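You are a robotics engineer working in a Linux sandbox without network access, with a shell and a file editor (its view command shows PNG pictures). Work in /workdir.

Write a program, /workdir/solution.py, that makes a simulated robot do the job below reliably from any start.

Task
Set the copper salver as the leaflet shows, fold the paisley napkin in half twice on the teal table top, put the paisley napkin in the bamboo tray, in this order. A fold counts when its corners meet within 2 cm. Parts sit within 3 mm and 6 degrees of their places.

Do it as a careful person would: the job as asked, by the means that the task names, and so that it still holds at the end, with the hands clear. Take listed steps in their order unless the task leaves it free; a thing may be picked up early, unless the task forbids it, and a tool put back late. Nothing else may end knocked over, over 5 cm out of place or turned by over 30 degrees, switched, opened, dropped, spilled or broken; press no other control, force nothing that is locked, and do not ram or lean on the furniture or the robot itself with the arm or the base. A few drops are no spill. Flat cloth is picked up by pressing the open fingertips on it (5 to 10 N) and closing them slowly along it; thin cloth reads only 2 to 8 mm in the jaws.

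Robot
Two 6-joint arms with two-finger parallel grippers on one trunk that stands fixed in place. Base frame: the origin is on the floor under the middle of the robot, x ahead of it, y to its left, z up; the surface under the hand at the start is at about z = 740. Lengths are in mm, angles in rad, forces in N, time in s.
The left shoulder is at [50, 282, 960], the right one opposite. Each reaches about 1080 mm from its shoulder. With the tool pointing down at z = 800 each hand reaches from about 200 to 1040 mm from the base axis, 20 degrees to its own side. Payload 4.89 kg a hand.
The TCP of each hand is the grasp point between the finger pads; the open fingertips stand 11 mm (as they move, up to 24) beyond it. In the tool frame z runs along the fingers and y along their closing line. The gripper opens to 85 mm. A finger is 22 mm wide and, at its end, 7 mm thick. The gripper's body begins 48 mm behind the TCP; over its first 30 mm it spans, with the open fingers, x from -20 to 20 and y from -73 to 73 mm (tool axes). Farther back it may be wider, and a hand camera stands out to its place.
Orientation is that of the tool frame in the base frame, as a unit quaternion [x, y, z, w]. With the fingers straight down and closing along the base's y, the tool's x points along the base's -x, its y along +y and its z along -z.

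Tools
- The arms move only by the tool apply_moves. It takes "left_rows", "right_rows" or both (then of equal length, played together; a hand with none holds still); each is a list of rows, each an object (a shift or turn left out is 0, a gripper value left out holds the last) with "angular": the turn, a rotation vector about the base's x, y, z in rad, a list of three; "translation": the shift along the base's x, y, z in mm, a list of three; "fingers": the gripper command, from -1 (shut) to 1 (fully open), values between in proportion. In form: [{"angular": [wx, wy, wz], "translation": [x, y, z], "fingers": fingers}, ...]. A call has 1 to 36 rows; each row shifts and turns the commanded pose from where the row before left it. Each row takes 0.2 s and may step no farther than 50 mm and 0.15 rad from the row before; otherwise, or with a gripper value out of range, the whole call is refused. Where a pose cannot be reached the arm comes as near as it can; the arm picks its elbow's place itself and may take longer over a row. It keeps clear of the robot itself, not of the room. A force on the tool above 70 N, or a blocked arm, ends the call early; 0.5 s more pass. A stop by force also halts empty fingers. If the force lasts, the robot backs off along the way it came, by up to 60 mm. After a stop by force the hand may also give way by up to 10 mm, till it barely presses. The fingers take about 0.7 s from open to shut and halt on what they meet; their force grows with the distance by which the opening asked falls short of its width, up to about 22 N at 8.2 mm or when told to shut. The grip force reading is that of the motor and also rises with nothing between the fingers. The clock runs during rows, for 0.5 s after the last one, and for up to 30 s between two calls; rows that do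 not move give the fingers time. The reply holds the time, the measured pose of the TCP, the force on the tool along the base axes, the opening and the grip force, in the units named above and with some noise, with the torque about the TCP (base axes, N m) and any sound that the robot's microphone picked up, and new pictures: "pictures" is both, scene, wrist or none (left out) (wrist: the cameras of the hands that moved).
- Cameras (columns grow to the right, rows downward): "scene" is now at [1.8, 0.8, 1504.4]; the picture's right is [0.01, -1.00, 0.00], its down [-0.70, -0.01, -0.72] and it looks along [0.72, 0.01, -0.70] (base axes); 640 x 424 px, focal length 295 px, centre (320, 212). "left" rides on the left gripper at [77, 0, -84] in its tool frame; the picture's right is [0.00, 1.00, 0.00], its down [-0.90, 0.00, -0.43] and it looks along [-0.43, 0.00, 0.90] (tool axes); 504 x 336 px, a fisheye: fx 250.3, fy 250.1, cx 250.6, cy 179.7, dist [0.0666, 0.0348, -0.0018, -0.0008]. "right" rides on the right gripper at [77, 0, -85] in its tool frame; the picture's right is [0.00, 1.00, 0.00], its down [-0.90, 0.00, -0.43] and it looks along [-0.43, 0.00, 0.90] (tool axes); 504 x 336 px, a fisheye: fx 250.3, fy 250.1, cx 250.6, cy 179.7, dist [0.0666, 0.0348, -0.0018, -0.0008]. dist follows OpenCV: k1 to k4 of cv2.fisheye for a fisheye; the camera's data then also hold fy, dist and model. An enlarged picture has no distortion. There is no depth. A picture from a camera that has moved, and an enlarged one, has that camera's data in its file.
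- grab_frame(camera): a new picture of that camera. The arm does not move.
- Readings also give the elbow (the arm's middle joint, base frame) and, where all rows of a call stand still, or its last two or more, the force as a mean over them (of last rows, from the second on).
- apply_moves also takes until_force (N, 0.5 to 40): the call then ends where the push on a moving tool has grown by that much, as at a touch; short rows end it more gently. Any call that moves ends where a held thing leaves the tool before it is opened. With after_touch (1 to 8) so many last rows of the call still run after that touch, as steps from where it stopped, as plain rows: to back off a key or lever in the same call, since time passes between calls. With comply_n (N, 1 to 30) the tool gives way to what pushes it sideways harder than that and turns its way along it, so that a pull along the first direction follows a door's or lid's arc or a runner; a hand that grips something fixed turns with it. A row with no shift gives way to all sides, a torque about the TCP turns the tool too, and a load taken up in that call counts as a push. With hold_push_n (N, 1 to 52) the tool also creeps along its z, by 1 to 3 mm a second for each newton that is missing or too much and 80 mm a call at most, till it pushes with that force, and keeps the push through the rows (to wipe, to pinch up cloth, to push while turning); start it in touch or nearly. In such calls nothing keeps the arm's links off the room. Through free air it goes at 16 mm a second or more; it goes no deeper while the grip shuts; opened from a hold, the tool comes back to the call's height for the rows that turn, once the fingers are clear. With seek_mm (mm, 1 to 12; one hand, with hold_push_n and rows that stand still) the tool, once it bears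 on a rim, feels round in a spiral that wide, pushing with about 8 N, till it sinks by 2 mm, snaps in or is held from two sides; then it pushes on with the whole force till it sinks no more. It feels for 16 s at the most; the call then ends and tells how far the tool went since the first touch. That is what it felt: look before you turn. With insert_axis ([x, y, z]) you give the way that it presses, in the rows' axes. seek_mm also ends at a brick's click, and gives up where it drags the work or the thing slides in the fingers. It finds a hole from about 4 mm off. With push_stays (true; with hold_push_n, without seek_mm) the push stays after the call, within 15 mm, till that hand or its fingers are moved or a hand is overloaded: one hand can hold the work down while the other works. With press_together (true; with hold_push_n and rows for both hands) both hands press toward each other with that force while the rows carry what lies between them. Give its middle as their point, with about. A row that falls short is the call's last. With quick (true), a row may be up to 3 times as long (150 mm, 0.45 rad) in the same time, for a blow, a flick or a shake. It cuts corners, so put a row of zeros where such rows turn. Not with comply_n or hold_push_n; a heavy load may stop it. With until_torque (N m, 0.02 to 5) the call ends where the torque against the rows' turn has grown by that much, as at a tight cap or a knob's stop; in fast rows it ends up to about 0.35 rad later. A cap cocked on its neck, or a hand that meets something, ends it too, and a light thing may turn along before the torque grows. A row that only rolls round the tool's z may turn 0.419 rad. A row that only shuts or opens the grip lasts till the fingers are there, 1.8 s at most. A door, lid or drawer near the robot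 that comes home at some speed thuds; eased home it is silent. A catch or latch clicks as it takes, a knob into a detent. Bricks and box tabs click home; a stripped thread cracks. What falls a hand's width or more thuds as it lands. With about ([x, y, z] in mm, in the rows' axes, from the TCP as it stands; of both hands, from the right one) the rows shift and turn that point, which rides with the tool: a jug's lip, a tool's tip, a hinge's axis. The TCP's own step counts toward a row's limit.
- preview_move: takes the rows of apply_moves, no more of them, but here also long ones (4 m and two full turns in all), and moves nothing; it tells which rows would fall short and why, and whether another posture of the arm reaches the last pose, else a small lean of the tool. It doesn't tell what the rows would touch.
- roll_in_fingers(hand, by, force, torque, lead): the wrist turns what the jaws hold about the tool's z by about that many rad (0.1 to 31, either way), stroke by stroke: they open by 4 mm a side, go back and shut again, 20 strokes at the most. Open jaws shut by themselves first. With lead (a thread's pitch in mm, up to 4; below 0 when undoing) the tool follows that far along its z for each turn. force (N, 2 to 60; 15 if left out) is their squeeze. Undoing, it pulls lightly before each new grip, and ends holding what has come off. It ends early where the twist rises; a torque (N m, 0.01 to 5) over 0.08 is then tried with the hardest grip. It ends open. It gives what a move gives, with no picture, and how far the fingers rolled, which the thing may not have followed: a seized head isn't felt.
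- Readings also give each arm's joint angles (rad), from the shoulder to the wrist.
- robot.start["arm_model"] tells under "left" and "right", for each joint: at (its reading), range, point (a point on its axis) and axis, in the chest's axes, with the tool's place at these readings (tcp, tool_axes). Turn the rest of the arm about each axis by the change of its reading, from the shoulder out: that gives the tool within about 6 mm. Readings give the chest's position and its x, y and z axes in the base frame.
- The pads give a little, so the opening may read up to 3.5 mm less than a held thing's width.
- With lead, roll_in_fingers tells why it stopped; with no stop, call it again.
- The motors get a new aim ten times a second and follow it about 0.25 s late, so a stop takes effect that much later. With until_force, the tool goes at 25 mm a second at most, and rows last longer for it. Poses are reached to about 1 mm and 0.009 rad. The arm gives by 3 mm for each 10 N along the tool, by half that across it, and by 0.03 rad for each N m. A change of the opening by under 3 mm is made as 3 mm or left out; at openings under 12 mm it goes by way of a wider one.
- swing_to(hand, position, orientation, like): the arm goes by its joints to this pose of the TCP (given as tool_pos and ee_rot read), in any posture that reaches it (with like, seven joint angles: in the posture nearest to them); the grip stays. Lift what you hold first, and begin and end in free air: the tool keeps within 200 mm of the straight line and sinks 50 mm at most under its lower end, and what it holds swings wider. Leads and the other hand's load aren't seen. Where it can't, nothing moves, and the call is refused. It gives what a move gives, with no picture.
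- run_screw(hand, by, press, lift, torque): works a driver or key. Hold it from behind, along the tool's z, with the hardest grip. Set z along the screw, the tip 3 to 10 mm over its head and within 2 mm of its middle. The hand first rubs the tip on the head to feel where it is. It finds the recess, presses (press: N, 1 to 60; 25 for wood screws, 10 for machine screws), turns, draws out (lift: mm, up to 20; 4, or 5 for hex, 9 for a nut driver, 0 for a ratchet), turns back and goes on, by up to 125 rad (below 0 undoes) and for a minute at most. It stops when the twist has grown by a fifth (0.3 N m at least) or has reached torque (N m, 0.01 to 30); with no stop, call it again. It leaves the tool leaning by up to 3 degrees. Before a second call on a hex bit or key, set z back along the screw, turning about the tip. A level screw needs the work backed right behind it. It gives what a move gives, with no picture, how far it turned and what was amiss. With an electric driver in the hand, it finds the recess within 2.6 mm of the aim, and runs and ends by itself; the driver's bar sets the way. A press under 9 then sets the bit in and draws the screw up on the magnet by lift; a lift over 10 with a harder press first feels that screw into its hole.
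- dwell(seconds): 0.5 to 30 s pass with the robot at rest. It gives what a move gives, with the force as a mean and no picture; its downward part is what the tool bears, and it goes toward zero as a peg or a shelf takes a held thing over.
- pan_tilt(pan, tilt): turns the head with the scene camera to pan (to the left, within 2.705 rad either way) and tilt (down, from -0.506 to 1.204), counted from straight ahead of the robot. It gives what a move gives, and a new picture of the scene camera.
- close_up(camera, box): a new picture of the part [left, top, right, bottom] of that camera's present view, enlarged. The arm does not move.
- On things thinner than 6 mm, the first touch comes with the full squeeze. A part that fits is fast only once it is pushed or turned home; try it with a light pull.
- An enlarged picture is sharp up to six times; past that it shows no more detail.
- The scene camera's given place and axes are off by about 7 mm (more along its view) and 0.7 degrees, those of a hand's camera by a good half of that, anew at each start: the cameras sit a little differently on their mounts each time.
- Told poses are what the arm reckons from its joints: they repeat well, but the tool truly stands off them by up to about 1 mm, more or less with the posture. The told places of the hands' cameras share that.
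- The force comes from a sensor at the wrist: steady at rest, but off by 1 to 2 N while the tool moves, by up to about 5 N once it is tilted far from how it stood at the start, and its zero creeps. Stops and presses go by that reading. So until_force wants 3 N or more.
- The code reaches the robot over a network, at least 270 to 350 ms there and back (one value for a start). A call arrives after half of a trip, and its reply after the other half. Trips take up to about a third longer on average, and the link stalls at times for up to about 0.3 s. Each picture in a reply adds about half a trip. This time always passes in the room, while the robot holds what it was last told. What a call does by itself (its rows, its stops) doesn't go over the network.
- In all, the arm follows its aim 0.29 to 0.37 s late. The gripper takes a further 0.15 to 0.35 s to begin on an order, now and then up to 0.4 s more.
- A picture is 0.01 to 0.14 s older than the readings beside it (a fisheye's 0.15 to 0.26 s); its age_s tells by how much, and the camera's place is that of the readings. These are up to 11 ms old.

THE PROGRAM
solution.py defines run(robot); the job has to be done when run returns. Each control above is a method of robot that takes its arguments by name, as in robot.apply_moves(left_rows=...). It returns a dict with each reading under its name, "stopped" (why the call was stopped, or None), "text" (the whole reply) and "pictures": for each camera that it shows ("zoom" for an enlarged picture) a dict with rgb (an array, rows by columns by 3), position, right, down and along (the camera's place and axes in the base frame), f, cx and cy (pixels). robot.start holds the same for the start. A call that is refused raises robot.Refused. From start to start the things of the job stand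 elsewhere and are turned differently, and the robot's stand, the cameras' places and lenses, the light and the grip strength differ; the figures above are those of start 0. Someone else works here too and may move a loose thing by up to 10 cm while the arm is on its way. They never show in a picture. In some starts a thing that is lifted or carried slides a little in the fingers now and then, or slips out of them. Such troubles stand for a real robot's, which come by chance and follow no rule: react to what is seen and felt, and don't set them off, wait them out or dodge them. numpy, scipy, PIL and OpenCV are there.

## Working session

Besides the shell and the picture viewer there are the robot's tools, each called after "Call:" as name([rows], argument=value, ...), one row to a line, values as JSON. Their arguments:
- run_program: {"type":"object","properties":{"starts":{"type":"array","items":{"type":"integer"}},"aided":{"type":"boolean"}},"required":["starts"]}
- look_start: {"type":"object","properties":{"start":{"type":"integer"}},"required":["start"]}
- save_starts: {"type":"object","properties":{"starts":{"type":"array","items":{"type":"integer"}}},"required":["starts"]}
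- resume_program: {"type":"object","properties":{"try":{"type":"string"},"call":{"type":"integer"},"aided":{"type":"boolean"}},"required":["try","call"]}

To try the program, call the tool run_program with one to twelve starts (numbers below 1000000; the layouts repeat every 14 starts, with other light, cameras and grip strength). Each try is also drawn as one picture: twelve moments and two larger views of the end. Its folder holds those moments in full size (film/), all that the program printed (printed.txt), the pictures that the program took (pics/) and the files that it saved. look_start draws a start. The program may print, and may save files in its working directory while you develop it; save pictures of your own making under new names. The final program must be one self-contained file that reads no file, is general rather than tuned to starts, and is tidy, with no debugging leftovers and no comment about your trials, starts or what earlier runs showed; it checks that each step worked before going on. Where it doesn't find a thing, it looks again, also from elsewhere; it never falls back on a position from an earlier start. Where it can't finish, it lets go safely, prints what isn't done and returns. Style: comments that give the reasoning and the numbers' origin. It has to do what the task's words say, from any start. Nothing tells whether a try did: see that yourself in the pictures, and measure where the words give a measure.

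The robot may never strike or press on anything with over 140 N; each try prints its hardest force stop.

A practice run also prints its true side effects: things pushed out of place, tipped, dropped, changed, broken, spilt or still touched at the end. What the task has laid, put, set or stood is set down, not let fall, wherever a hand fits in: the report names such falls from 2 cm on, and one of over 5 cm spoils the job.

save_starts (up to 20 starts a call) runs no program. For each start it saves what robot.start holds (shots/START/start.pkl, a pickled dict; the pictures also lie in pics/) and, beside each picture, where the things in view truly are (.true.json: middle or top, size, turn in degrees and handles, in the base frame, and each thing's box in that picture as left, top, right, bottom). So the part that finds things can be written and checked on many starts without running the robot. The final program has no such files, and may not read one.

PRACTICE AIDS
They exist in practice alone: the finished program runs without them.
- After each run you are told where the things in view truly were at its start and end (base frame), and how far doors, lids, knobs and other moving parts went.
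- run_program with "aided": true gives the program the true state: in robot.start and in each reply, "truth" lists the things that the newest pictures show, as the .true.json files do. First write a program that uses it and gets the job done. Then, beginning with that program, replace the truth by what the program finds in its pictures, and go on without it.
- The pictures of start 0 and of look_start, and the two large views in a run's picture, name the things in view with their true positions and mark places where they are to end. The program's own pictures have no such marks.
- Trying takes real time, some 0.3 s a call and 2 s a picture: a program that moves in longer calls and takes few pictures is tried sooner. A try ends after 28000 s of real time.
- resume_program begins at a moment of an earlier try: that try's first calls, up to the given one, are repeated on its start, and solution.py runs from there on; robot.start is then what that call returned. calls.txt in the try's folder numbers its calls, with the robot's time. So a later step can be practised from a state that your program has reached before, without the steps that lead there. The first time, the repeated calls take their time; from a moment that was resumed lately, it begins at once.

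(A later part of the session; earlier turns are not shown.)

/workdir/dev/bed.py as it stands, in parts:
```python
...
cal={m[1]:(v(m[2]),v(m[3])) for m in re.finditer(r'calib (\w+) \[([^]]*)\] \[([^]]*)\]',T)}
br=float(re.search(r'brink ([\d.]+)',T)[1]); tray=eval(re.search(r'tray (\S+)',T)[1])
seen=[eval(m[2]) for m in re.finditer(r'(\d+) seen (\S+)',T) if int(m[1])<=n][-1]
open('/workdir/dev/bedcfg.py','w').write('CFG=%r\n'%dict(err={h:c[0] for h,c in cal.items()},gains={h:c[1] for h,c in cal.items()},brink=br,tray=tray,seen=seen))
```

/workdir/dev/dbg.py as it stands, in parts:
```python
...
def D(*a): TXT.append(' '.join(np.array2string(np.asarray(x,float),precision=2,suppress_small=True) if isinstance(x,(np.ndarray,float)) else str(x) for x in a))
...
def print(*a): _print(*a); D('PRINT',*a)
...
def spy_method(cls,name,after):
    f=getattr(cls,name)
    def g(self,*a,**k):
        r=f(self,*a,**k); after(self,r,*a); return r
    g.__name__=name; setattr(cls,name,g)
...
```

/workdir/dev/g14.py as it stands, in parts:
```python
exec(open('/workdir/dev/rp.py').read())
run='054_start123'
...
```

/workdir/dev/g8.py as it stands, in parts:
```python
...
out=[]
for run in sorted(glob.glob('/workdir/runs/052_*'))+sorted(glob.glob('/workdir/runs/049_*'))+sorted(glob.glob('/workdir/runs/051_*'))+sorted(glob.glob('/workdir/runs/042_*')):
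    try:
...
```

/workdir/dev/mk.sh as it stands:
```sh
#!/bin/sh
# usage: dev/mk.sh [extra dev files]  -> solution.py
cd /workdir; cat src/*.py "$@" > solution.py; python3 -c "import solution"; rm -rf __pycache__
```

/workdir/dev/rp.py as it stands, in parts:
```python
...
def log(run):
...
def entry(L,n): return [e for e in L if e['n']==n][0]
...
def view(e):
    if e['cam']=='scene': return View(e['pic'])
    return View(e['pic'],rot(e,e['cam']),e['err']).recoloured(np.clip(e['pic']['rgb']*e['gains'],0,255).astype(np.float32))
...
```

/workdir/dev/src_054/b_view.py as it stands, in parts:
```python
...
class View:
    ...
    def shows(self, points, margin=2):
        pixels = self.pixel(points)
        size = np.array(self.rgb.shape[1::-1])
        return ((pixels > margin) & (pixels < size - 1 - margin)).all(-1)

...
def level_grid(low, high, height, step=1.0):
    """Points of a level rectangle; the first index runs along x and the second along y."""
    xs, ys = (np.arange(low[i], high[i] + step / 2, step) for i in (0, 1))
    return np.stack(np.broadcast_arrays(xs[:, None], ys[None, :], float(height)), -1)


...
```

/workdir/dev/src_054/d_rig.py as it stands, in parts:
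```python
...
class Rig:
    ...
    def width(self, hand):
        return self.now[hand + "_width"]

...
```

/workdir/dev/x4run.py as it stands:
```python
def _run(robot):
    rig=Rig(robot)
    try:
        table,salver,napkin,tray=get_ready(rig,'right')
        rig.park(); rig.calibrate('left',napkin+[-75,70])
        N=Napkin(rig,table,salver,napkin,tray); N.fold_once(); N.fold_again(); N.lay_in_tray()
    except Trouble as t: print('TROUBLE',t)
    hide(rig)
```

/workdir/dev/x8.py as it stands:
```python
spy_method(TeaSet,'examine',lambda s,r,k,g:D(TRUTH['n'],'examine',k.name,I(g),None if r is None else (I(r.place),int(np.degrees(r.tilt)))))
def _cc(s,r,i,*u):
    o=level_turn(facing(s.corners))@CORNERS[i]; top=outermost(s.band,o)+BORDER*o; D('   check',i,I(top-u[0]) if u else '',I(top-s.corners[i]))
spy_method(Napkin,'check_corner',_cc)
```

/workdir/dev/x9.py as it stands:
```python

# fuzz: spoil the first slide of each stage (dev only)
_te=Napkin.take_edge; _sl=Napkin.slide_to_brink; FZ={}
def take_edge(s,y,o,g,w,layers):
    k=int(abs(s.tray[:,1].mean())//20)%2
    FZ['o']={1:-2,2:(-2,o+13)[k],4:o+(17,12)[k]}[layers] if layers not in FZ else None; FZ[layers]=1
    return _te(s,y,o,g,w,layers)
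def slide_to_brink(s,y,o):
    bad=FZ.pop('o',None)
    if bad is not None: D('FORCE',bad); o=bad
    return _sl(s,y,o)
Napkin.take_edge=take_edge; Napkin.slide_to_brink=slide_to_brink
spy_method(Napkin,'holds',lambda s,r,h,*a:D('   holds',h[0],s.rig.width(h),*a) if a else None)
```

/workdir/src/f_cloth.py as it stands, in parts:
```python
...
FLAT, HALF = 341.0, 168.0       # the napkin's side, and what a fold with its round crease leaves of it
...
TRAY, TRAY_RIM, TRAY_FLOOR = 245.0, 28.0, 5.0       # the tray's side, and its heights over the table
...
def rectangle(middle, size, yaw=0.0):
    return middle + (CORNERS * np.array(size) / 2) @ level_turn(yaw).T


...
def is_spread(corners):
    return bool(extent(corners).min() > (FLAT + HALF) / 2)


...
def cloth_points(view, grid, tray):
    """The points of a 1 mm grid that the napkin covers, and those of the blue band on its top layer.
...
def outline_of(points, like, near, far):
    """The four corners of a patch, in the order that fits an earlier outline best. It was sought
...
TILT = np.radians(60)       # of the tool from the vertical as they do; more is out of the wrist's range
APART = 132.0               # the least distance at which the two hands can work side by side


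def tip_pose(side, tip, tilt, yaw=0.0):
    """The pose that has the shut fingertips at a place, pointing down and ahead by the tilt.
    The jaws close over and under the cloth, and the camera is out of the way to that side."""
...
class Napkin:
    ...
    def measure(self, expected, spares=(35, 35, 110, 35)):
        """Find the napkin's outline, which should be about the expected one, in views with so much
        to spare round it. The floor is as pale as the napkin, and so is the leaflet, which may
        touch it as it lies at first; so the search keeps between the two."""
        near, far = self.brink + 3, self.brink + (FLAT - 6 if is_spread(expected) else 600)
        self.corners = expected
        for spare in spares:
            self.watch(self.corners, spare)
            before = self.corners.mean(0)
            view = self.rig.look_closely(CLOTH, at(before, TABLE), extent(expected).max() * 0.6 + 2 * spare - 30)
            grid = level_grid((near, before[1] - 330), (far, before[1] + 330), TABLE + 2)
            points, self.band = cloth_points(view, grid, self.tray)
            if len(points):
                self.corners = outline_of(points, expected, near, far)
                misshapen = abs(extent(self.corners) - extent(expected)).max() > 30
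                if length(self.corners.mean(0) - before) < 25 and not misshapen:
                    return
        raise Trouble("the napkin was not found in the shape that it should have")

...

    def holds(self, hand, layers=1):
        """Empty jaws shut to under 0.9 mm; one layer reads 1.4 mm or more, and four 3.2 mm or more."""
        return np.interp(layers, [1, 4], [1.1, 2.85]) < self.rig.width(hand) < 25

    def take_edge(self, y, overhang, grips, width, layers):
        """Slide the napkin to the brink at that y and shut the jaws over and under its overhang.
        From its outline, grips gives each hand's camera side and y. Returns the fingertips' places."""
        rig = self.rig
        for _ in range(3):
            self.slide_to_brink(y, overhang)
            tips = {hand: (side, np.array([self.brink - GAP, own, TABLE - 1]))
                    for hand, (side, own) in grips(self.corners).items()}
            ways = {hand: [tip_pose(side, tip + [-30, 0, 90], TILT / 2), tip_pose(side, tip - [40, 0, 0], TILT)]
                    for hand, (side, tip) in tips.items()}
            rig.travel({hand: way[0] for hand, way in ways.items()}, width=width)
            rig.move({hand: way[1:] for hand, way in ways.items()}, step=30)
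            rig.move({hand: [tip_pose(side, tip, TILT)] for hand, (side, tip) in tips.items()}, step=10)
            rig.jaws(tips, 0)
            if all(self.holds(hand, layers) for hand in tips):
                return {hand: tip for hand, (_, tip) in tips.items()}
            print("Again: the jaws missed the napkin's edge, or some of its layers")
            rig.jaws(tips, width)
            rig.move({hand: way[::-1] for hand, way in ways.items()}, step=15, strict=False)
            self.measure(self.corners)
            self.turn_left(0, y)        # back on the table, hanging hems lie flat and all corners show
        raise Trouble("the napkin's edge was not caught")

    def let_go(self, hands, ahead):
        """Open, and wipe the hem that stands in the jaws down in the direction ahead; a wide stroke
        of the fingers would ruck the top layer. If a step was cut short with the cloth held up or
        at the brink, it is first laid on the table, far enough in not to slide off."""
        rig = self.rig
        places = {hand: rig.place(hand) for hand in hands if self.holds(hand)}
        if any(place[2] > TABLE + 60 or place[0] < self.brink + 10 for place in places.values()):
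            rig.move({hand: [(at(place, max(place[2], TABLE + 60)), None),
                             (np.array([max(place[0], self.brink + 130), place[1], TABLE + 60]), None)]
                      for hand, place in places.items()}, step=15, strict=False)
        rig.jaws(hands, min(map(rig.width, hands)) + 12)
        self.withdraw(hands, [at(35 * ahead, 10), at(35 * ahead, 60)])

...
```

Call:
run_program(starts=[3,5,6,7,10,13,11,12], aided=true)

```text
start 3: the program ran to its end; ended at 355 s after 143 calls; force stops 0; side effects: none; picture: runs/055_start3/film.png
truly, at the start (base frame, mm): glass holder middle [829.0, 556.0, 760.0], turned -104.0 degrees; guest glass middle [721.0, 548.0, 780.0], turned -74.0 degrees; glass holder middle [794.0, 395.0, 760.0], turned 116.0 degrees; guest glass middle [685.0, 387.0, 780.0], turned -90.0 degrees; sugar pot middle [790.0, 289.0, 760.0], turned -95.0 degrees; sugar pot lid middle [687.0, 315.0, 755.0], turned -89.0 degrees; paisley napkin middle [902.0, 22.0, 740.0], its own corners [[716.0, 190.0, 741.0], [738.0, -153.0, 741.0], [1079.0, -139.0, 741.0], [1057.0, 204.0, 741.0]], 100% lying open; teal table top top [1013.0, 50.0, 740.0], turned -90.0 degrees; guest basket top [794.0, -310.0, 745.0], turned -93.0 degrees; bamboo tray middle [794.0, -310.0, 754.0], turned -93.0 degrees
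truly, at the end (base frame, mm): glass holder middle [794.0, 395.0, 760.0], turned 116.0 degrees; guest glass middle [685.0, 387.0, 780.0], turned -90.0 degrees; sugar pot middle [790.0, 289.0, 760.0], turned -95.0 degrees; sugar pot lid middle [687.0, 315.0, 755.0], turned -89.0 degrees; paisley napkin middle [781.0, -3.0, 744.0], its own corners [[904.0, 48.0, 742.0], [831.0, 96.0, 744.0], [834.0, 95.0, 741.0], [890.0, 39.0, 747.0]], 31% lying open; teal table top top [1013.0, 50.0, 740.0], turned -90.0 degrees
Again: the napkin does not slide to the table's edge
TROUBLE the napkin's corners lie 77 mm apart

start 5: the program ran to its end; ended at 497 s after 192 calls; force stops 0; side effects: none; picture: runs/055_start5/film.png
truly, at the start (base frame, mm): glass holder middle [881.0, 468.0, 760.0], turned 50.0 degrees; guest glass middle [641.0, 350.0, 780.0], turned -92.0 degrees; glass holder middle [733.0, 305.0, 760.0], turned 88.0 degrees; guest glass middle [659.0, 516.0, 780.0], turned 135.0 degrees; sugar pot middle [742.0, 187.0, 760.0], turned -117.0 degrees; sugar pot lid middle [635.0, 200.0, 755.0], turned -88.0 degrees; paisley napkin middle [858.0, -87.0, 740.0], its own corners [[676.0, 85.0, 741.0], [690.0, -259.0, 741.0], [1031.0, -251.0, 741.0], [1017.0, 92.0, 741.0]], 100% lying open; teal table top top [963.0, -50.0, 740.0], turned -90.0 degrees; guest basket top [783.0, -419.0, 745.0], turned -91.0 degrees; copper salver middle [878.0, 280.0, 746.0], turned -90.0 degrees; bamboo tray middle [783.0, -419.0, 754.0], turned -91.0 degrees
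truly, at the end (base frame, mm): guest glass middle [641.0, 350.0, 780.0], turned -92.0 degrees; glass holder middle [733.0, 305.0, 760.0], turned 88.0 degrees; sugar pot middle [742.0, 187.0, 760.0], turned -117.0 degrees; sugar pot lid middle [635.0, 200.0, 755.0], turned -88.0 degrees; paisley napkin middle [789.0, -428.0, 751.0], its own corners [[867.0, -509.0, 750.0], [869.0, -507.0, 746.0], [869.0, -455.0, 746.0], [862.0, -502.0, 763.0]], 25% lying open; teal table top top [963.0, -50.0, 740.0], turned -90.0 degrees; guest basket top [783.0, -419.0, 745.0], turned -91.0 degrees
Again: the napkin does not slide to the table's edge
Again: the jaws missed the napkin's edge, or some of its layers

start 6: the program ran to its end; ended at 589 s after 216 calls; force stops 0; side effects: none; picture: runs/055_start6/film.png
truly, at the start (base frame, mm): glass holder middle [686.0, 448.0, 760.0], turned 107.0 degrees; guest glass middle [783.0, 547.0, 780.0], turned 114.0 degrees; glass holder middle [751.0, 348.0, 760.0], turned 87.0 degrees; guest glass middle [631.0, 284.0, 780.0], turned -144.0 degrees; sugar pot middle [748.0, 164.0, 760.0], turned -95.0 degrees; sugar pot lid middle [658.0, 193.0, 755.0], turned -97.0 degrees; paisley napkin middle [788.0, -70.0, 740.0], its own corners [[606.0, 102.0, 741.0], [620.0, -241.0, 741.0], [961.0, -235.0, 741.0], [947.0, 109.0, 741.0]], 100% lying open; teal table top top [963.0, -50.0, 740.0], turned -90.0 degrees; guest basket top [875.0, -435.0, 745.0], turned -82.0 degrees; copper salver middle [878.0, 280.0, 746.0], turned -90.0 degrees; bamboo tray middle [875.0, -435.0, 754.0], turned -82.0 degrees
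truly, at the end (base frame, mm): glass holder middle [751.0, 348.0, 760.0], turned 87.0 degrees; guest glass middle [631.0, 284.0, 780.0], turned -144.0 degrees; sugar pot middle [748.0, 164.0, 760.0], turned -95.0 degrees; sugar pot lid middle [658.0, 193.0, 755.0], turned -97.0 degrees; paisley napkin middle [871.0, -431.0, 750.0], its own corners [[964.0, -497.0, 746.0], [959.0, -474.0, 750.0], [969.0, -482.0, 746.0], [971.0, -489.0, 762.0]], 27% lying open; teal table top top [963.0, -50.0, 740.0], turned -90.0 degrees; guest basket top [875.0, -435.0, 745.0], turned -82.0 degrees
Again: the napkin does not slide to the table's edge
Again: the jaws missed the napkin's edge, or some of its layers
Again: the jaws missed the napkin's edge, or some of its layers

start 7: the program ran to its end; ended at 369 s after 145 calls; force stops 0; side effects: none; picture: runs/055_start7/film.png
truly, at the start (base frame, mm): glass holder middle [840.0, 344.0, 760.0], turned 57.0 degrees; guest glass middle [735.0, 287.0, 780.0], turned 101.0 degrees; glass holder middle [782.0, 180.0, 760.0], turned 93.0 degrees; guest glass middle [703.0, 195.0, 780.0], turned 4.0 degrees; sugar pot middle [795.0, 90.0, 760.0], turned -89.0 degrees; sugar pot lid middle [706.0, 84.0, 755.0], turned 101.0 degrees; paisley napkin middle [853.0, -172.0, 740.0], its own corners [[674.0, 3.0, 741.0], [682.0, -341.0, 741.0], [1023.0, -339.0, 741.0], [1015.0, 4.0, 741.0]], 100% lying open; teal table top top [1013.0, -150.0, 740.0], turned -90.0 degrees; guest basket top [883.0, -508.0, 745.0], turned -93.0 degrees
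truly, at the end (base frame, mm): guest glass middle [735.0, 287.0, 780.0], turned 101.0 degrees; glass holder middle [782.0, 180.0, 760.0], turned 93.0 degrees; guest glass middle [703.0, 195.0, 780.0], turned 4.0 degrees; sugar pot middle [795.0, 90.0, 760.0], turned -89.0 degrees; sugar pot lid middle [706.0, 84.0, 755.0], turned 101.0 degrees; paisley napkin middle [785.0, -75.0, 746.0], its own corners [[753.0, 55.0, 750.0], [845.0, -41.0, 741.0], [845.0, -35.0, 741.0], [757.0, 42.0, 743.0]], 31% lying open; teal table top top [1013.0, -150.0, 740.0], turned -90.0 degrees; guest basket top [883.0, -508.0, 745.0], turned -93.0 degrees
Again: the napkin does not slide to the table's edge
TROUBLE the napkin was not found in the shape that it should have

start 10: the program ran to its end; ended at 470 s after 188 calls; force stops 0; side effects: none; picture: runs/055_start10/film.png
truly, at the start (base frame, mm): glass holder middle [786.0, 558.0, 760.0], turned -169.0 degrees; guest glass middle [700.0, 456.0, 780.0], turned 104.0 degrees; glass holder middle [771.0, 351.0, 760.0], turned 91.0 degrees; guest glass middle [687.0, 372.0, 780.0], turned -85.0 degrees; sugar pot middle [767.0, 257.0, 760.0], turned 94.0 degrees; sugar pot lid middle [681.0, 287.0, 755.0], turned -115.0 degrees; paisley napkin middle [880.0, 20.0, 740.0], its own corners [[705.0, 199.0, 741.0], [705.0, -144.0, 741.0], [1046.0, -151.0, 741.0], [1046.0, 192.0, 741.0]], 100% lying open; teal table top top [1013.0, 50.0, 740.0], turned -90.0 degrees; guest basket top [913.0, -329.0, 745.0], turned -79.0 degrees; copper salver middle [928.0, 380.0, 746.0], turned -90.0 degrees
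truly, at the end (base frame, mm): guest glass middle [700.0, 456.0, 780.0], turned 104.0 degrees; glass holder middle [771.0, 351.0, 760.0], turned 91.0 degrees; guest glass middle [687.0, 372.0, 780.0], turned -85.0 degrees; sugar pot middle [767.0, 257.0, 760.0], turned 94.0 degrees; sugar pot lid middle [681.0, 287.0, 755.0], turned -115.0 degrees; paisley napkin middle [838.0, -241.0, 758.0], its own corners [[785.0, -359.0, 741.0], [729.0, -207.0, 754.0], [727.0, -214.0, 744.0], [988.0, -382.0, 754.0]], 42% lying open; teal table top top [1013.0, 50.0, 740.0], turned -90.0 degrees; guest basket top [913.0, -329.0, 745.0], turned -79.0 degrees
Again: the napkin does not slide to the table's edge
Again: the jaws missed the napkin's edge, or some of its layers
TROUBLE the napkin was not found in the shape that it should have

start 13: the program ran to its end; ended at 444 s after 170 calls; force stops 0; side effects: none; picture: runs/055_start13/film.png
truly, at the start (base frame, mm): glass holder middle [893.0, 524.0, 760.0], turned 155.0 degrees; guest glass middle [688.0, 351.0, 780.0], turned -88.0 degrees; glass holder middle [792.0, 409.0, 760.0], turned 171.0 degrees; guest glass middle [730.0, 264.0, 780.0], turned 105.0 degrees; sugar pot middle [788.0, 170.0, 760.0], turned -106.0 degrees; sugar pot lid middle [697.0, 166.0, 755.0], turned -118.0 degrees; paisley napkin middle [889.0, -87.0, 740.0], its own corners [[711.0, 89.0, 741.0], [717.0, -254.0, 741.0], [1058.0, -255.0, 741.0], [1052.0, 88.0, 741.0]], 100% lying open; teal table top top [1013.0, -50.0, 740.0], turned -90.0 degrees; guest basket top [930.0, -466.0, 745.0], turned -95.0 degrees
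truly, at the end (base frame, mm): guest glass middle [688.0, 351.0, 780.0], turned -88.0 degrees; glass holder middle [792.0, 409.0, 760.0], turned 171.0 degrees; guest glass middle [730.0, 264.0, 780.0], turned 105.0 degrees; sugar pot middle [788.0, 170.0, 760.0], turned -106.0 degrees; sugar pot lid middle [697.0, 166.0, 755.0], turned -118.0 degrees; paisley napkin middle [913.0, -472.0, 749.0], its own corners [[982.0, -568.0, 754.0], [996.0, -549.0, 748.0], [990.0, -562.0, 746.0], [974.0, -534.0, 763.0]], 27% lying open; teal table top top [1013.0, -50.0, 740.0], turned -90.0 degrees; guest basket top [930.0, -466.0, 745.0], turned -95.0 degrees
Again: the napkin does not slide to the table's edge

start 11: the program ran to its end; ended at 351 s after 139 calls; force stops 0; side effects: none; picture: runs/055_start11/film.png
truly, at the start (base frame, mm): glass holder middle [687.0, 423.0, 760.0], turned 91.0 degrees; guest glass middle [826.0, 379.0, 780.0], turned 127.0 degrees; glass holder middle [670.0, 179.0, 760.0], turned 77.0 degrees; guest glass middle [721.0, 315.0, 780.0], turned -89.0 degrees; sugar pot middle [735.0, 83.0, 760.0], turned -92.0 degrees; sugar pot lid middle [648.0, 69.0, 755.0], turned -90.0 degrees; paisley napkin middle [819.0, -131.0, 740.0], its own corners [[630.0, 33.0, 741.0], [658.0, -309.0, 741.0], [999.0, -288.0, 741.0], [971.0, 54.0, 741.0]], 100% lying open; teal table top top [963.0, -150.0, 740.0], turned -90.0 degrees; guest basket top [791.0, -551.0, 745.0], turned -100.0 degrees; copper salver middle [878.0, 180.0, 746.0], turned -90.0 degrees; bamboo tray middle [791.0, -551.0, 754.0], turned -100.0 degrees
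truly, at the end (base frame, mm): glass holder middle [670.0, 179.0, 760.0], turned 77.0 degrees; guest glass middle [721.0, 315.0, 780.0], turned -89.0 degrees; sugar pot middle [735.0, 83.0, 760.0], turned -92.0 degrees; sugar pot lid middle [649.0, 70.0, 755.0], turned -88.0 degrees; paisley napkin middle [718.0, -134.0, 744.0], its own corners [[794.0, -46.0, 752.0], [779.0, -53.0, 748.0], [790.0, -37.0, 741.0], [771.0, -59.0, 747.0]], 28% lying open; teal table top top [963.0, -150.0, 740.0], turned -90.0 degrees; guest basket top [791.0, -551.0, 745.0], turned -100.0 degrees
Again: the napkin does not slide to the table's edge
TROUBLE the napkin's corners lie 31 mm apart

start 12: the program ran to its end; ended at 495 s after 188 calls; force stops 0; side effects: none; picture: runs/055_start12/film.png
truly, at the start (base frame, mm): glass holder middle [813.0, 332.0, 760.0], turned 154.0 degrees; guest glass middle [792.0, 436.0, 780.0], turned 169.0 degrees; glass holder middle [735.0, 219.0, 760.0], turned 89.0 degrees; guest glass middle [645.0, 157.0, 780.0], turned -143.0 degrees; sugar pot middle [738.0, 95.0, 760.0], turned 10.0 degrees; sugar pot lid middle [688.0, 311.0, 755.0], turned 112.0 degrees; paisley napkin middle [854.0, -165.0, 740.0], its own corners [[674.0, 9.0, 741.0], [683.0, -334.0, 741.0], [1025.0, -332.0, 741.0], [1016.0, 11.0, 741.0]], 100% lying open; teal table top top [963.0, -150.0, 740.0], turned -90.0 degrees; guest basket top [831.0, -522.0, 745.0], turned -110.0 degrees; bamboo tray middle [831.0, -522.0, 754.0], turned -110.0 degrees; copper salver middle [878.0, 180.0, 746.0], turned -90.0 degrees
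truly, at the end (base frame, mm): glass holder middle [735.0, 219.0, 760.0], turned 89.0 degrees; guest glass middle [645.0, 157.0, 780.0], turned -143.0 degrees; sugar pot middle [738.0, 95.0, 760.0], turned 10.0 degrees; sugar pot lid middle [688.0, 311.0, 755.0], turned 112.0 degrees; paisley napkin middle [752.0, -471.0, 756.0], its own corners [[602.0, -512.0, 748.0], [631.0, -462.0, 743.0], [630.0, -471.0, 741.0], [884.0, -605.0, 746.0]], 40% lying open; teal table top top [963.0, -150.0, 740.0], turned -90.0 degrees; guest basket top [831.0, -522.0, 745.0], turned -110.0 degrees
Again: the napkin does not slide to the table's edge
Again: the jaws missed the napkin's edge, or some of its layers
TROUBLE the napkin was not found in the shape that it should have
```

```bash
cd /workdir; for s in 3 10; do echo == $s; grep -v -E '^calib|^tray|^brink' runs/055_start$s/dbg.txt | cut -c1-125; done
```

```text
== 3
43 seen [[78,191],[99,-150],[440,-140],[419,194]] T [[76,190],[98,-153],[440,-139],[418,204]] top 2
FORCE -2
49 seen [[-10,214],[-10,-128],[331,-135],[331,207]] T [[2,212],[0,-131],[342,-139],[342,204]] top 2
55 seen [[-10,210],[-10,-132],[331,-136],[331,206]] T [[4,208],[6,-135],[344,-139],[342,204]] top 2
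61 seen [[-10,208],[12,-134],[353,-136],[331,206]] T [[4,206],[10,-137],[346,-139],[342,204]] top 2
67 seen [[12,216],[-10,-125],[331,-137],[353,204]] T [[10,214],[2,-129],[344,-141],[344,203]] top 2
73 seen [[-10,201],[15,-139],[356,-137],[331,205]] T [[2,201],[12,-142],[348,-141],[342,203]] top 2
79 seen [[13,217],[-10,-124],[331,-139],[354,202]] T [[12,215],[0,-128],[342,-142],[344,201]] top 2
85 seen [[-10,202],[14,-139],[355,-139],[331,203]] T [[2,201],[12,-142],[346,-142],[344,201]] top 2
PRINT Again: the napkin does not slide to the table's edge
89 seen [[-10,203],[14,-139],[355,-139],[331,203]] T [[2,201],[12,-142],[346,-142],[344,201]] top 2
95 seen [[-11,216],[-25,-124],[315,-145],[329,197]] T [[-12,216],[-24,-127],[316,-148],[330,195]] top 2
101 seen [[-23,208],[-24,-132],[317,-139],[318,203]] T [[-22,208],[-22,-135],[318,-143],[318,200]] top 3
   holds l 1.6 1
   holds r 1.9 1
105 scoop [1.6, 1.9]
107 far l [209,199] exp [-3,-4] 1.6
108 far r [209,-140] exp [-2,-1] T [[14,208],[12,-134],[210,-144],[212,200]] 1.6
113 seen [[55,208],[47,-143],[213,-141],[220,202]] T [[220,200],[216,-141],[214,-144],[212,199]] top 20
   top [219,199] [214,-136]
   d03 [9,1] d12 [2,3]
   check 3 [10,0] [-1,-3]
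   check 2 [5,4] [1,5]
119 seen [[24,131],[22,-35],[361,-57],[363,111]] T [[24,130],[360,109],[364,107],[24,121]] top 19
   d03 [-1,9] d12 [-3,2]
FORCE 33.
125 seen [[-36,91],[-26,-75],[314,-78],[304,91]] T [[-26,91],[302,89],[304,87],[-26,82]] top 18
   holds l 11.9 2
   holds r 2.4 2
129 scoop [11.9, 2.4]
131 far l [191,94] exp [-7,3] 11.6
132 far r [196,-72] exp [-12,6] T [[10,85],[192,95],[194,93],[8,75]] 2.4
139 seen [[60,95],[52,-72],[219,-110],[264,49]] T [[264,48],[192,96],[194,95],[250,39]] top 32
   top [251,44] [214,-130]
   d03 [14,9] d12 [-3,1] d32 [56,-56] MAX 87
141 seen [[60,95],[55,-70],[219,-109],[264,49]] T [[264,48],[192,96],[194,95],[250,39]] top 32
   d03 [14,9] d12 [-3,1] d32 [56,-56] MAX 87
PRINT TROUBLE the napkin's corners lie 77 mm apart
== 10
41 seen [[66,199],[67,-143],[408,-151],[407,181]] T [[66,199],[66,-144],[407,-151],[407,192]] top 2
FORCE -2
47 seen [[-10,211],[-10,-131],[331,-139],[331,202]] T [[3,211],[1,-133],[343,-141],[345,203]] top 2
53 seen [[-10,209],[-10,-133],[331,-139],[331,202]] T [[5,208],[5,-135],[343,-141],[344,202]] top 2
59 seen [[-10,207],[10,-135],[351,-139],[331,202]] T [[6,206],[10,-137],[345,-141],[344,202]] top 2
65 seen [[11,212],[-10,-128],[331,-140],[352,200]] T [[11,212],[2,-130],[344,-142],[344,202]] top 2
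71 seen [[-10,201],[14,-141],[355,-140],[331,201]] T [[2,200],[13,-143],[347,-142],[343,202]] top 2
77 seen [[13,215],[-10,-128],[331,-140],[354,200]] T [[13,214],[2,-129],[344,-143],[346,201]] top 2
83 seen [[-10,202],[14,-141],[355,-141],[331,200]] T [[3,201],[13,-142],[347,-143],[345,201]] top 2
PRINT Again: the napkin does not slide to the table's edge
87 seen [[-10,201],[14,-140],[355,-141],[331,201]] T [[3,201],[13,-142],[347,-143],[345,201]] top 2
93 seen [[-10,215],[-25,-126],[315,-147],[330,194]] T [[-10,215],[-22,-128],[317,-150],[331,194]] top 2
99 seen [[-24,205],[-24,-134],[317,-142],[317,199]] T [[-22,205],[-21,-136],[318,-144],[319,199]] top 2
   holds l 1.5 1
   holds r 1.5 1
103 scoop [1.5, 1.5]
105 far l [206,198] exp [-5,-1] 1.5
106 far r [206,-141] exp [-5,1] T [[14,206],[13,-137],[208,-143],[206,201]] 1.5
111 seen [[43,208],[39,-144],[207,-141],[210,202]] T [[211,201],[202,-141],[208,-143],[206,201]] top 19
   top [208,199] [201,-137]
   d03 [5,0] d12 [-6,2]
   check 3 [2,0] [-2,-3]
   check 2 [-5,4] [-6,4]
117 seen [[20,128],[15,-37],[362,-59],[358,106]] T [[20,127],[358,101],[360,107],[20,122]] top 19
   d03 [0,5] d12 [-2,-6]
FORCE -2
123 seen [[0,97],[8,-69],[356,-77],[339,88]] T [[8,97],[339,83],[341,89],[8,92]] top 18
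   holds l 0. 2
PRINT Again: the jaws missed the napkin's edge, or some of its layers
131 seen [[0,97],[8,-69],[356,-77],[339,88]] T [[8,97],[339,83],[341,89],[8,92]] top 18
   d03 [0,5] d12 [-2,-6]
137 seen [[11,89],[10,-77],[363,-81],[344,82]] T [[11,89],[343,78],[345,84],[11,84]] top 18
   d03 [0,5] d12 [-2,-6]
143 seen [[-12,89],[-22,-79],[331,-90],[321,75]] T [[-14,89],[321,71],[323,77],[-14,84]] top 17
   holds l 1.9 2
   holds r 2.2 2
147 scoop [1.9, 2.2]
149 far l [221,75] exp [6,0] 1.9
150 far r [218,-90] exp [-7,0] T [[16,89],[219,71],[222,77],[15,83]] 1.9
155 seen [[50,90],[59,-87],[227,-89],[226,76]] T [[227,76],[220,72],[222,78],[222,71]] top 30
   top [219,72] [217,-111]
   d03 [5,5] d12 [-2,-6] d32 [0,-7] MAX 8
   check 3 [-2,-3] [-7,-4]
164 seen [[10,138],[17,-30],[194,-32],[183,148]] T [[17,-31],[24,-27],[23,-33],[21,-26]] top 30
   d03 [-4,-5] d12 [1,6] d32 [-2,7] MAX 8
FORCE 44.
170 seen [[-45,140],[-44,-33],[133,-41],[128,139]] T [[-30,-34],[-26,-30],[-13,-36],[-34,-28]] top 30
   holds r 10.4 4
174 scoop [10.4]
PRINT TROUBLE the napkin was not found in the shape that it should have
```

```bash
cd /workdir; for s in 5 6 7 11 12 13; do echo == $s; awk '/^FORCE/{n++} n>=2' runs/055_start$s/dbg.txt | grep -v -E '^tray|far |  top |check' | sed -E 's/ seen \[\[(-?[0-9]+),-?[0-9]+\],\[(-?[0-9]+),.*top/ (\1 \2) top/; s/.*(MAX.*)/\1/; s/ +d03.*//; s/PRINT Again: the jaws.*/MISS/; s/ +holds//' | tr '\n' '|' | tr -s '|'; echo; done
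```

```text
== 5
FORCE -2|125 (1 7) top 19| l 0. 2|MISS|133 (1 7) top 19|139 (5 12) top 19|145 (-18 -14) top 19|151 (-21 -16) top 19| l 2.8 2| r 2.4 2|155 scoop [2.8, 2.4]|163 (44 63) top 25|MAX 11|172 (14 15) top 25|MAX 12|FORCE 44.|178 (-42 -43) top 25| r 7.6 4|182 scoop [7.6]|188 (112 280) top 34|MAX 54|
== 6
FORCE 33.|123 (-31 -27) top 17|129 (-34 -29) top 17| l 0. 2|MISS|137 (-35 -30) top 17|143 (6 8) top 17|149 (-17 -13) top 17|155 (-20 -17) top 17| l 2. 2| r 2. 2|159 scoop [2.0, 2.0]|167 (49 69) top 32|MAX 12|176 (17 11) top 31|MAX 13|FORCE 39.|182 (-35 -40) top 31| r 2.8 4|MISS|190 (-38 -44) top 31|MAX 25|196 (12 10) top 29|MAX 27|202 (-22 -26) top 29| r 3.2 4|206 scoop [3.2]|212 (228 391) top 35|MAX 24|
== 7
FORCE 33.|125 (-31 -33) top 17| l 11.2 2| r 2.8 2|129 scoop [11.2, 2.8]|PRINT TROUBLE the napkin was not found in the shape that it should have|
== 11
FORCE 33.|123 (-32 -30) top 17| l 2. 2| r 2.7 2|127 scoop [2.0, 2.7]|135 (29 60) top 20|MAX 30|137 (31 61) top 20|MAX 30|PRINT TROUBLE the napkin's corners lie 31 mm apart|
== 12
FORCE -2|123 (4 2) top 19| l 0. 2|MISS|131 (4 1) top 19|137 (10 15) top 19|143 (-21 -11) top 18| l 1.9 2| r 2.4 2|147 scoop [1.9, 2.4]|155 (45 71) top 35|MAX 14|164 (15 14) top 35|MAX 14|FORCE 44.|170 (-44 -42) top 34| r 9.6 4|174 scoop [9.6]|PRINT TROUBLE the napkin was not found in the shape that it should have|
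== 13
FORCE 33.|129 (-32 -27) top 17| l 2.8 2| r 3.2 2|133 scoop [2.8, 3.2]|141 (38 47) top 33|MAX 38|150 (10 13) top 33|MAX 37|FORCE 39.|156 (-35 -41) top 33| r 3.9 4|160 scoop [3.9]|166 (191 345) top 37|MAX 36|
```

```bash
cd /workdir; python3 - <<'E'
def edit(p,*pairs):
    s=open(p).read()
    for a,b in pairs:
        assert s.count(a)==1,(a,s.count(a)); s=s.replace(a,b)
    open(p,'w').write(s)
edit('src/f_cloth.py',
('''    def holds(self, hand, layers=1):
        """Empty jaws shut to under 0.9 mm; one layer reads 1.4 mm or more, and four 3.2 mm or more."""
        return np.interp(layers, [1, 4], [1.1, 2.85]) < self.rig.width(hand) < 25

''',''),
("""            if all(self.holds(hand, layers) for hand in tips):
""","""            if all(THICKER[layers] < rig.width(hand) < BUNCHED for hand in tips):
"""),
("""            print("Again: the jaws missed the napkin's edge, or some of its layers")
""","""            print("Again: the jaws did not take all layers of the napkin's edge flat")
"""),
("""for hand in hands if self.holds(hand)}""","""for hand in hands if THICKER[1] < rig.width(hand) < 25}"""),
("""APART = 132.0               # the least distance at which the two hands can work side by side
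""","""APART = 132.0               # the least distance at which the two hands can work side by side
# Empty jaws read under 0.9 mm. One layer reads 1.4 mm or more, two 1.9 and four 3.1 to 4.8;
# a hem that hung down is bunched in them to 7 mm or more.
THICKER, BUNCHED = {1: 1.1, 2: 1.65, 4: 2.85}, 6.0
"""),
("(FLAT - 6 if is_spread(expected) else 600)","(FLAT + 20 if is_spread(expected) else 600)"),
("""touch it as it lies at first; so the search keeps between the two.\"\"\"""","""touch it as it lies at first; so the search keeps between the two, where one end always shows.\"\"\""""))
edit('dev/x9.py',("{1:-2,2:(-2,o+13)[k],4:o+(17,12)[k]}","{1:1,2:1,4:(1,o+13)[k]}"),
("spy_method(Napkin,'holds',lambda s,r,h,*a:D('   holds',h[0],s.rig.width(h),*a) if a else None)","spy_method(Rig,'jaws',lambda s,r,hs,w:D('   holds',*[s.width(h) for h in hs]) if w==0 else None)"))
E
awk 'length>120{print FILENAME":"FNR": "length}' src/*.py
cat > dev/g15.py <<'E'
# first napkin measurement of every logged start: old far limit against the new one
exec(open('/workdir/dev/rp.py').read())
import re
for run in sorted(glob.glob('/workdir/runs/052_*'))+sorted(glob.glob('/workdir/runs/055_*')):
    T=open(run+'/dbg.txt').read(); brink=float(re.search(r'brink ([\d.]+)',T)[1]); tray=np.array(eval(re.search(r'tray (\S+)',T)[1]),float)
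    L=log(run); out=[]
    for m in list(re.finditer(r'(\d+) seen (\S+)',T))[:2]:
        c=np.array(eval(m[2]))+[brink,0]; v=view(entry(L,int(m[1]))); y=c[:,1].mean(); near,far=brink+3,brink+FLAT+20
        P,B=cloth_points(v,level_grid((near,y-330),(far,y+330),742),rectangle(tray,(TRAY,TRAY)))
        out.append(str((outline_of(P,c,near,far)-c).round().astype(int).tolist()).replace(' ',''))
    print(run[-12:],*out)
E
python3 dev/g15.py
```

```text
052_start106 [[0,0],[-1,1],[-1,1],[0,5]] [[0,1],[0,-1],[0,1],[0,-1]]
052_start107 [[0,0],[0,0],[0,2],[0,3]] [[-1,0],[0,0],[0,0],[-1,0]]
052_start108 [[0,0],[0,0],[0,0],[0,5]] [[-1,-1],[-1,0],[-1,0],[-1,1]]
052_start109 [[0,0],[0,0],[0,0],[0,4]] [[0,0],[0,0],[0,0],[0,0]]
052_start110 [[0,0],[0,0],[0,3],[0,3]] [[0,-1],[0,-1],[0,0],[0,0]]
052_start111 [[0,0],[0,0],[0,2],[0,4]] [[-1,-1],[0,0],[0,0],[-1,0]]
052_start113 [[0,0],[0,0],[0,0],[0,4]] [[0,0],[0,0],[0,0],[0,0]]
052_start114 [[-1,-1],[0,-1],[0,0],[-1,5]] [[0,-1],[0,0],[0,0],[0,0]]
052_start115 [[0,0],[0,0],[0,2],[0,4]] [[0,1],[0,1],[0,1],[0,-1]]
052_start116 [[0,0],[-1,0],[-1,3],[0,3]] [[0,0],[0,0],[0,0],[0,1]]
052_start117 [[0,0],[0,0],[0,2],[0,3]] [[0,0],[0,-1],[0,0],[0,0]]
052_start119 [[0,0],[0,0],[0,0],[0,4]] [[0,-1],[0,1],[0,1],[0,0]]
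/055_start10 [[0,0],[0,0],[0,1],[0,5]] [[12,1],[10,0],[10,0],[12,1]]
/055_start11 [[0,0],[0,0],[0,1],[0,5]] [[11,-1],[11,-1],[11,-1],[11,0]]
/055_start12 [[0,0],[0,0],[0,3],[0,3]] [[13,-1],[10,-1],[10,0],[13,-1]]
/055_start13 [[-1,-1],[0,0],[0,0],[-1,4]] [[9,0],[0,0],[-2,0],[9,2]]
s/055_start3 [[0,0],[0,0],[0,3],[0,3]] [[12,0],[11,1],[11,0],[12,0]]
s/055_start5 [[0,1],[0,0],[0,3],[0,3]] [[13,1],[12,-1],[12,0],[13,0]]
s/055_start6 [[0,0],[0,0],[0,0],[0,3]] [[10,-1],[10,0],[10,0],[10,0]]
s/055_start7 [[0,0],[0,0],[0,0],[0,4]] [[12,0],[12,0],[12,1],[12,1]]
```

```bash
cd /workdir; dev/mk.sh dev/dbg.py dev/x4.py dev/x8.py dev/x9.py dev/x4run.py
```

```text
(no output)
```

Call:
run_program(starts=[3,5,6,10,13,12], aided=true)

```text
start 3: the program ran to its end; ended at 216 s after 93 calls; force stops 0; side effects: none; picture: runs/056_start3/film.png
truly, at the start (base frame, mm): glass holder middle [829.0, 556.0, 760.0], turned -104.0 degrees; guest glass middle [721.0, 548.0, 780.0], turned -74.0 degrees; glass holder middle [794.0, 395.0, 760.0], turned 116.0 degrees; guest glass middle [685.0, 387.0, 780.0], turned -90.0 degrees; sugar pot middle [790.0, 289.0, 760.0], turned -95.0 degrees; sugar pot lid middle [687.0, 315.0, 755.0], turned -89.0 degrees; paisley napkin middle [902.0, 22.0, 740.0], its own corners [[716.0, 190.0, 741.0], [738.0, -153.0, 741.0], [1079.0, -139.0, 741.0], [1057.0, 204.0, 741.0]], 100% lying open; teal table top top [1013.0, 50.0, 740.0], turned -90.0 degrees; guest basket top [794.0, -310.0, 745.0], turned -93.0 degrees; bamboo tray middle [794.0, -310.0, 754.0], turned -93.0 degrees
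truly, at the end (base frame, mm): glass holder middle [829.0, 556.0, 760.0], turned -104.0 degrees; guest glass middle [721.0, 548.0, 780.0], turned -74.0 degrees; glass holder middle [794.0, 395.0, 760.0], turned 116.0 degrees; guest glass middle [685.0, 387.0, 780.0], turned -90.0 degrees; sugar pot middle [790.0, 289.0, 760.0], turned -95.0 degrees; sugar pot lid middle [687.0, 315.0, 755.0], turned -89.0 degrees; paisley napkin middle [770.0, 46.0, 742.0], its own corners [[856.0, 215.0, 743.0], [847.0, -121.0, 743.0], [863.0, -115.0, 741.0], [832.0, 227.0, 741.0]], 53% lying open; teal table top top [1013.0, 50.0, 740.0], turned -90.0 degrees
Again: the jaws did not take all layers of the napkin's edge flat
TROUBLE the napkin's corners lie 34 mm apart

start 5: the program ran to its end; ended at 214 s after 91 calls; force stops 0; side effects: none; picture: runs/056_start5/film.png
truly, at the start (base frame, mm): glass holder middle [881.0, 468.0, 760.0], turned 50.0 degrees; guest glass middle [641.0, 350.0, 780.0], turned -92.0 degrees; glass holder middle [733.0, 305.0, 760.0], turned 88.0 degrees; guest glass middle [659.0, 516.0, 780.0], turned 135.0 degrees; sugar pot middle [742.0, 187.0, 760.0], turned -117.0 degrees; sugar pot lid middle [635.0, 200.0, 755.0], turned -88.0 degrees; paisley napkin middle [858.0, -87.0, 740.0], its own corners [[676.0, 85.0, 741.0], [690.0, -259.0, 741.0], [1031.0, -251.0, 741.0], [1017.0, 92.0, 741.0]], 100% lying open; teal table top top [963.0, -50.0, 740.0], turned -90.0 degrees; guest basket top [783.0, -419.0, 745.0], turned -91.0 degrees; copper salver middle [878.0, 280.0, 746.0], turned -90.0 degrees; bamboo tray middle [783.0, -419.0, 754.0], turned -91.0 degrees
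truly, at the end (base frame, mm): glass holder middle [881.0, 468.0, 760.0], turned 50.0 degrees; guest glass middle [641.0, 350.0, 780.0], turned -92.0 degrees; glass holder middle [733.0, 305.0, 760.0], turned 88.0 degrees; sugar pot middle [742.0, 187.0, 760.0], turned -117.0 degrees; sugar pot lid middle [635.0, 200.0, 755.0], turned -88.0 degrees; paisley napkin middle [718.0, -66.0, 742.0], its own corners [[799.0, 103.0, 746.0], [792.0, -233.0, 743.0], [815.0, -227.0, 741.0], [786.0, 116.0, 741.0]], 53% lying open; teal table top top [963.0, -50.0, 740.0], turned -90.0 degrees
Again: the jaws did not take all layers of the napkin's edge flat
TROUBLE the napkin's corners lie 27 mm apart

start 6: the program ran to its end; ended at 376 s after 147 calls; force stops 0; side effects: none; picture: runs/056_start6/film.png
truly, at the start (base frame, mm): glass holder middle [686.0, 448.0, 760.0], turned 107.0 degrees; guest glass middle [783.0, 547.0, 780.0], turned 114.0 degrees; glass holder middle [751.0, 348.0, 760.0], turned 87.0 degrees; guest glass middle [631.0, 284.0, 780.0], turned -144.0 degrees; sugar pot middle [748.0, 164.0, 760.0], turned -95.0 degrees; sugar pot lid middle [658.0, 193.0, 755.0], turned -97.0 degrees; paisley napkin middle [788.0, -70.0, 740.0], its own corners [[606.0, 102.0, 741.0], [620.0, -241.0, 741.0], [961.0, -235.0, 741.0], [947.0, 109.0, 741.0]], 100% lying open; teal table top top [963.0, -50.0, 740.0], turned -90.0 degrees; guest basket top [875.0, -435.0, 745.0], turned -82.0 degrees; copper salver middle [878.0, 280.0, 746.0], turned -90.0 degrees; bamboo tray middle [875.0, -435.0, 754.0], turned -82.0 degrees
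truly, at the end (base frame, mm): glass holder middle [751.0, 348.0, 760.0], turned 87.0 degrees; guest glass middle [631.0, 284.0, 780.0], turned -144.0 degrees; sugar pot middle [748.0, 164.0, 760.0], turned -95.0 degrees; sugar pot lid middle [658.0, 193.0, 755.0], turned -97.0 degrees; paisley napkin middle [726.0, -72.0, 744.0], its own corners [[803.0, 19.0, 746.0], [789.0, 25.0, 741.0], [789.0, 22.0, 741.0], [808.0, -9.0, 741.0]], 27% lying open; teal table top top [963.0, -50.0, 740.0], turned -90.0 degrees; guest basket top [875.0, -435.0, 745.0], turned -82.0 degrees
Again: the jaws did not take all layers of the napkin's edge flat
Again: the jaws did not take all layers of the napkin's edge flat
TROUBLE the napkin's corners lie 25 mm apart

start 10: the program ran to its end; ended at 545 s after 210 calls; force stops 0; side effects: none; picture: runs/056_start10/film.png
truly, at the start (base frame, mm): glass holder middle [786.0, 558.0, 760.0], turned -169.0 degrees; guest glass middle [700.0, 456.0, 780.0], turned 104.0 degrees; glass holder middle [771.0, 351.0, 760.0], turned 91.0 degrees; guest glass middle [687.0, 372.0, 780.0], turned -85.0 degrees; sugar pot middle [767.0, 257.0, 760.0], turned 94.0 degrees; sugar pot lid middle [681.0, 287.0, 755.0], turned -115.0 degrees; paisley napkin middle [880.0, 20.0, 740.0], its own corners [[705.0, 199.0, 741.0], [705.0, -144.0, 741.0], [1046.0, -151.0, 741.0], [1046.0, 192.0, 741.0]], 100% lying open; teal table top top [1013.0, 50.0, 740.0], turned -90.0 degrees; guest basket top [913.0, -329.0, 745.0], turned -79.0 degrees; copper salver middle [928.0, 380.0, 746.0], turned -90.0 degrees
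truly, at the end (base frame, mm): guest glass middle [700.0, 456.0, 780.0], turned 104.0 degrees; glass holder middle [771.0, 351.0, 760.0], turned 91.0 degrees; guest glass middle [687.0, 372.0, 780.0], turned -85.0 degrees; sugar pot middle [767.0, 257.0, 760.0], turned 94.0 degrees; sugar pot lid middle [681.0, 287.0, 755.0], turned -115.0 degrees; paisley napkin middle [904.0, -329.0, 749.0], its own corners [[1003.0, -392.0, 748.0], [1001.0, -388.0, 747.0], [1002.0, -392.0, 746.0], [996.0, -381.0, 750.0]], 27% lying open; teal table top top [1013.0, 50.0, 740.0], turned -90.0 degrees; guest basket top [913.0, -329.0, 745.0], turned -79.0 degrees
Again: the jaws did not take all layers of the napkin's edge flat
Again: the jaws did not take all layers of the napkin's edge flat
Again: the jaws did not take all layers of the napkin's edge flat
Again: the jaws did not take all layers of the napkin's edge flat

start 13: the program ran to its end; ended at 351 s after 141 calls; force stops 0; side effects: none; picture: runs/056_start13/film.png
truly, at the start (base frame, mm): glass holder middle [893.0, 524.0, 760.0], turned 155.0 degrees; guest glass middle [688.0, 351.0, 780.0], turned -88.0 degrees; glass holder middle [792.0, 409.0, 760.0], turned 171.0 degrees; guest glass middle [730.0, 264.0, 780.0], turned 105.0 degrees; sugar pot middle [788.0, 170.0, 760.0], turned -106.0 degrees; sugar pot lid middle [697.0, 166.0, 755.0], turned -118.0 degrees; paisley napkin middle [889.0, -87.0, 740.0], its own corners [[711.0, 89.0, 741.0], [717.0, -254.0, 741.0], [1058.0, -255.0, 741.0], [1052.0, 88.0, 741.0]], 100% lying open; teal table top top [1013.0, -50.0, 740.0], turned -90.0 degrees; guest basket top [930.0, -466.0, 745.0], turned -95.0 degrees
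truly, at the end (base frame, mm): guest glass middle [688.0, 351.0, 780.0], turned -88.0 degrees; glass holder middle [792.0, 409.0, 760.0], turned 171.0 degrees; guest glass middle [730.0, 264.0, 780.0], turned 105.0 degrees; sugar pot middle [788.0, 170.0, 760.0], turned -106.0 degrees; sugar pot lid middle [697.0, 166.0, 755.0], turned -118.0 degrees; paisley napkin middle [783.0, -80.0, 744.0], its own corners [[858.0, 17.0, 746.0], [841.0, 19.0, 743.0], [845.0, 12.0, 741.0], [860.0, -8.0, 744.0]], 27% lying open; teal table top top [1013.0, -50.0, 740.0], turned -90.0 degrees; guest basket top [930.0, -466.0, 745.0], turned -95.0 degrees
Again: the jaws did not take all layers of the napkin's edge flat
Again: the jaws did not take all layers of the napkin's edge flat
TROUBLE the napkin's corners lie 26 mm apart

start 12: the program ran to its end; ended at 494 s after 186 calls; force stops 0; side effects: none; picture: runs/056_start12/film.png
truly, at the start (base frame, mm): glass holder middle [813.0, 332.0, 760.0], turned 154.0 degrees; guest glass middle [792.0, 436.0, 780.0], turned 169.0 degrees; glass holder middle [735.0, 219.0, 760.0], turned 89.0 degrees; guest glass middle [645.0, 157.0, 780.0], turned -143.0 degrees; sugar pot middle [738.0, 95.0, 760.0], turned 10.0 degrees; sugar pot lid middle [688.0, 311.0, 755.0], turned 112.0 degrees; paisley napkin middle [854.0, -165.0, 740.0], its own corners [[674.0, 9.0, 741.0], [683.0, -334.0, 741.0], [1025.0, -332.0, 741.0], [1016.0, 11.0, 741.0]], 100% lying open; teal table top top [963.0, -150.0, 740.0], turned -90.0 degrees; guest basket top [831.0, -522.0, 745.0], turned -110.0 degrees; bamboo tray middle [831.0, -522.0, 754.0], turned -110.0 degrees; copper salver middle [878.0, 180.0, 746.0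], turned -90.0 degrees
truly, at the end (base frame, mm): glass holder middle [735.0, 219.0, 760.0], turned 89.0 degrees; guest glass middle [645.0, 157.0, 780.0], turned -143.0 degrees; sugar pot middle [738.0, 95.0, 760.0], turned 10.0 degrees; sugar pot lid middle [688.0, 311.0, 755.0], turned 112.0 degrees; paisley napkin middle [825.0, -527.0, 749.0], its own corners [[887.0, -626.0, 757.0], [884.0, -620.0, 748.0], [873.0, -632.0, 746.0], [889.0, -607.0, 760.0]], 28% lying open; teal table top top [963.0, -150.0, 740.0], turned -90.0 degrees; guest basket top [831.0, -522.0, 745.0], turned -110.0 degrees
Again: the jaws did not take all layers of the napkin's edge flat
Again: the jaws did not take all layers of the napkin's edge flat
Again: the jaws did not take all layers of the napkin's edge flat
```

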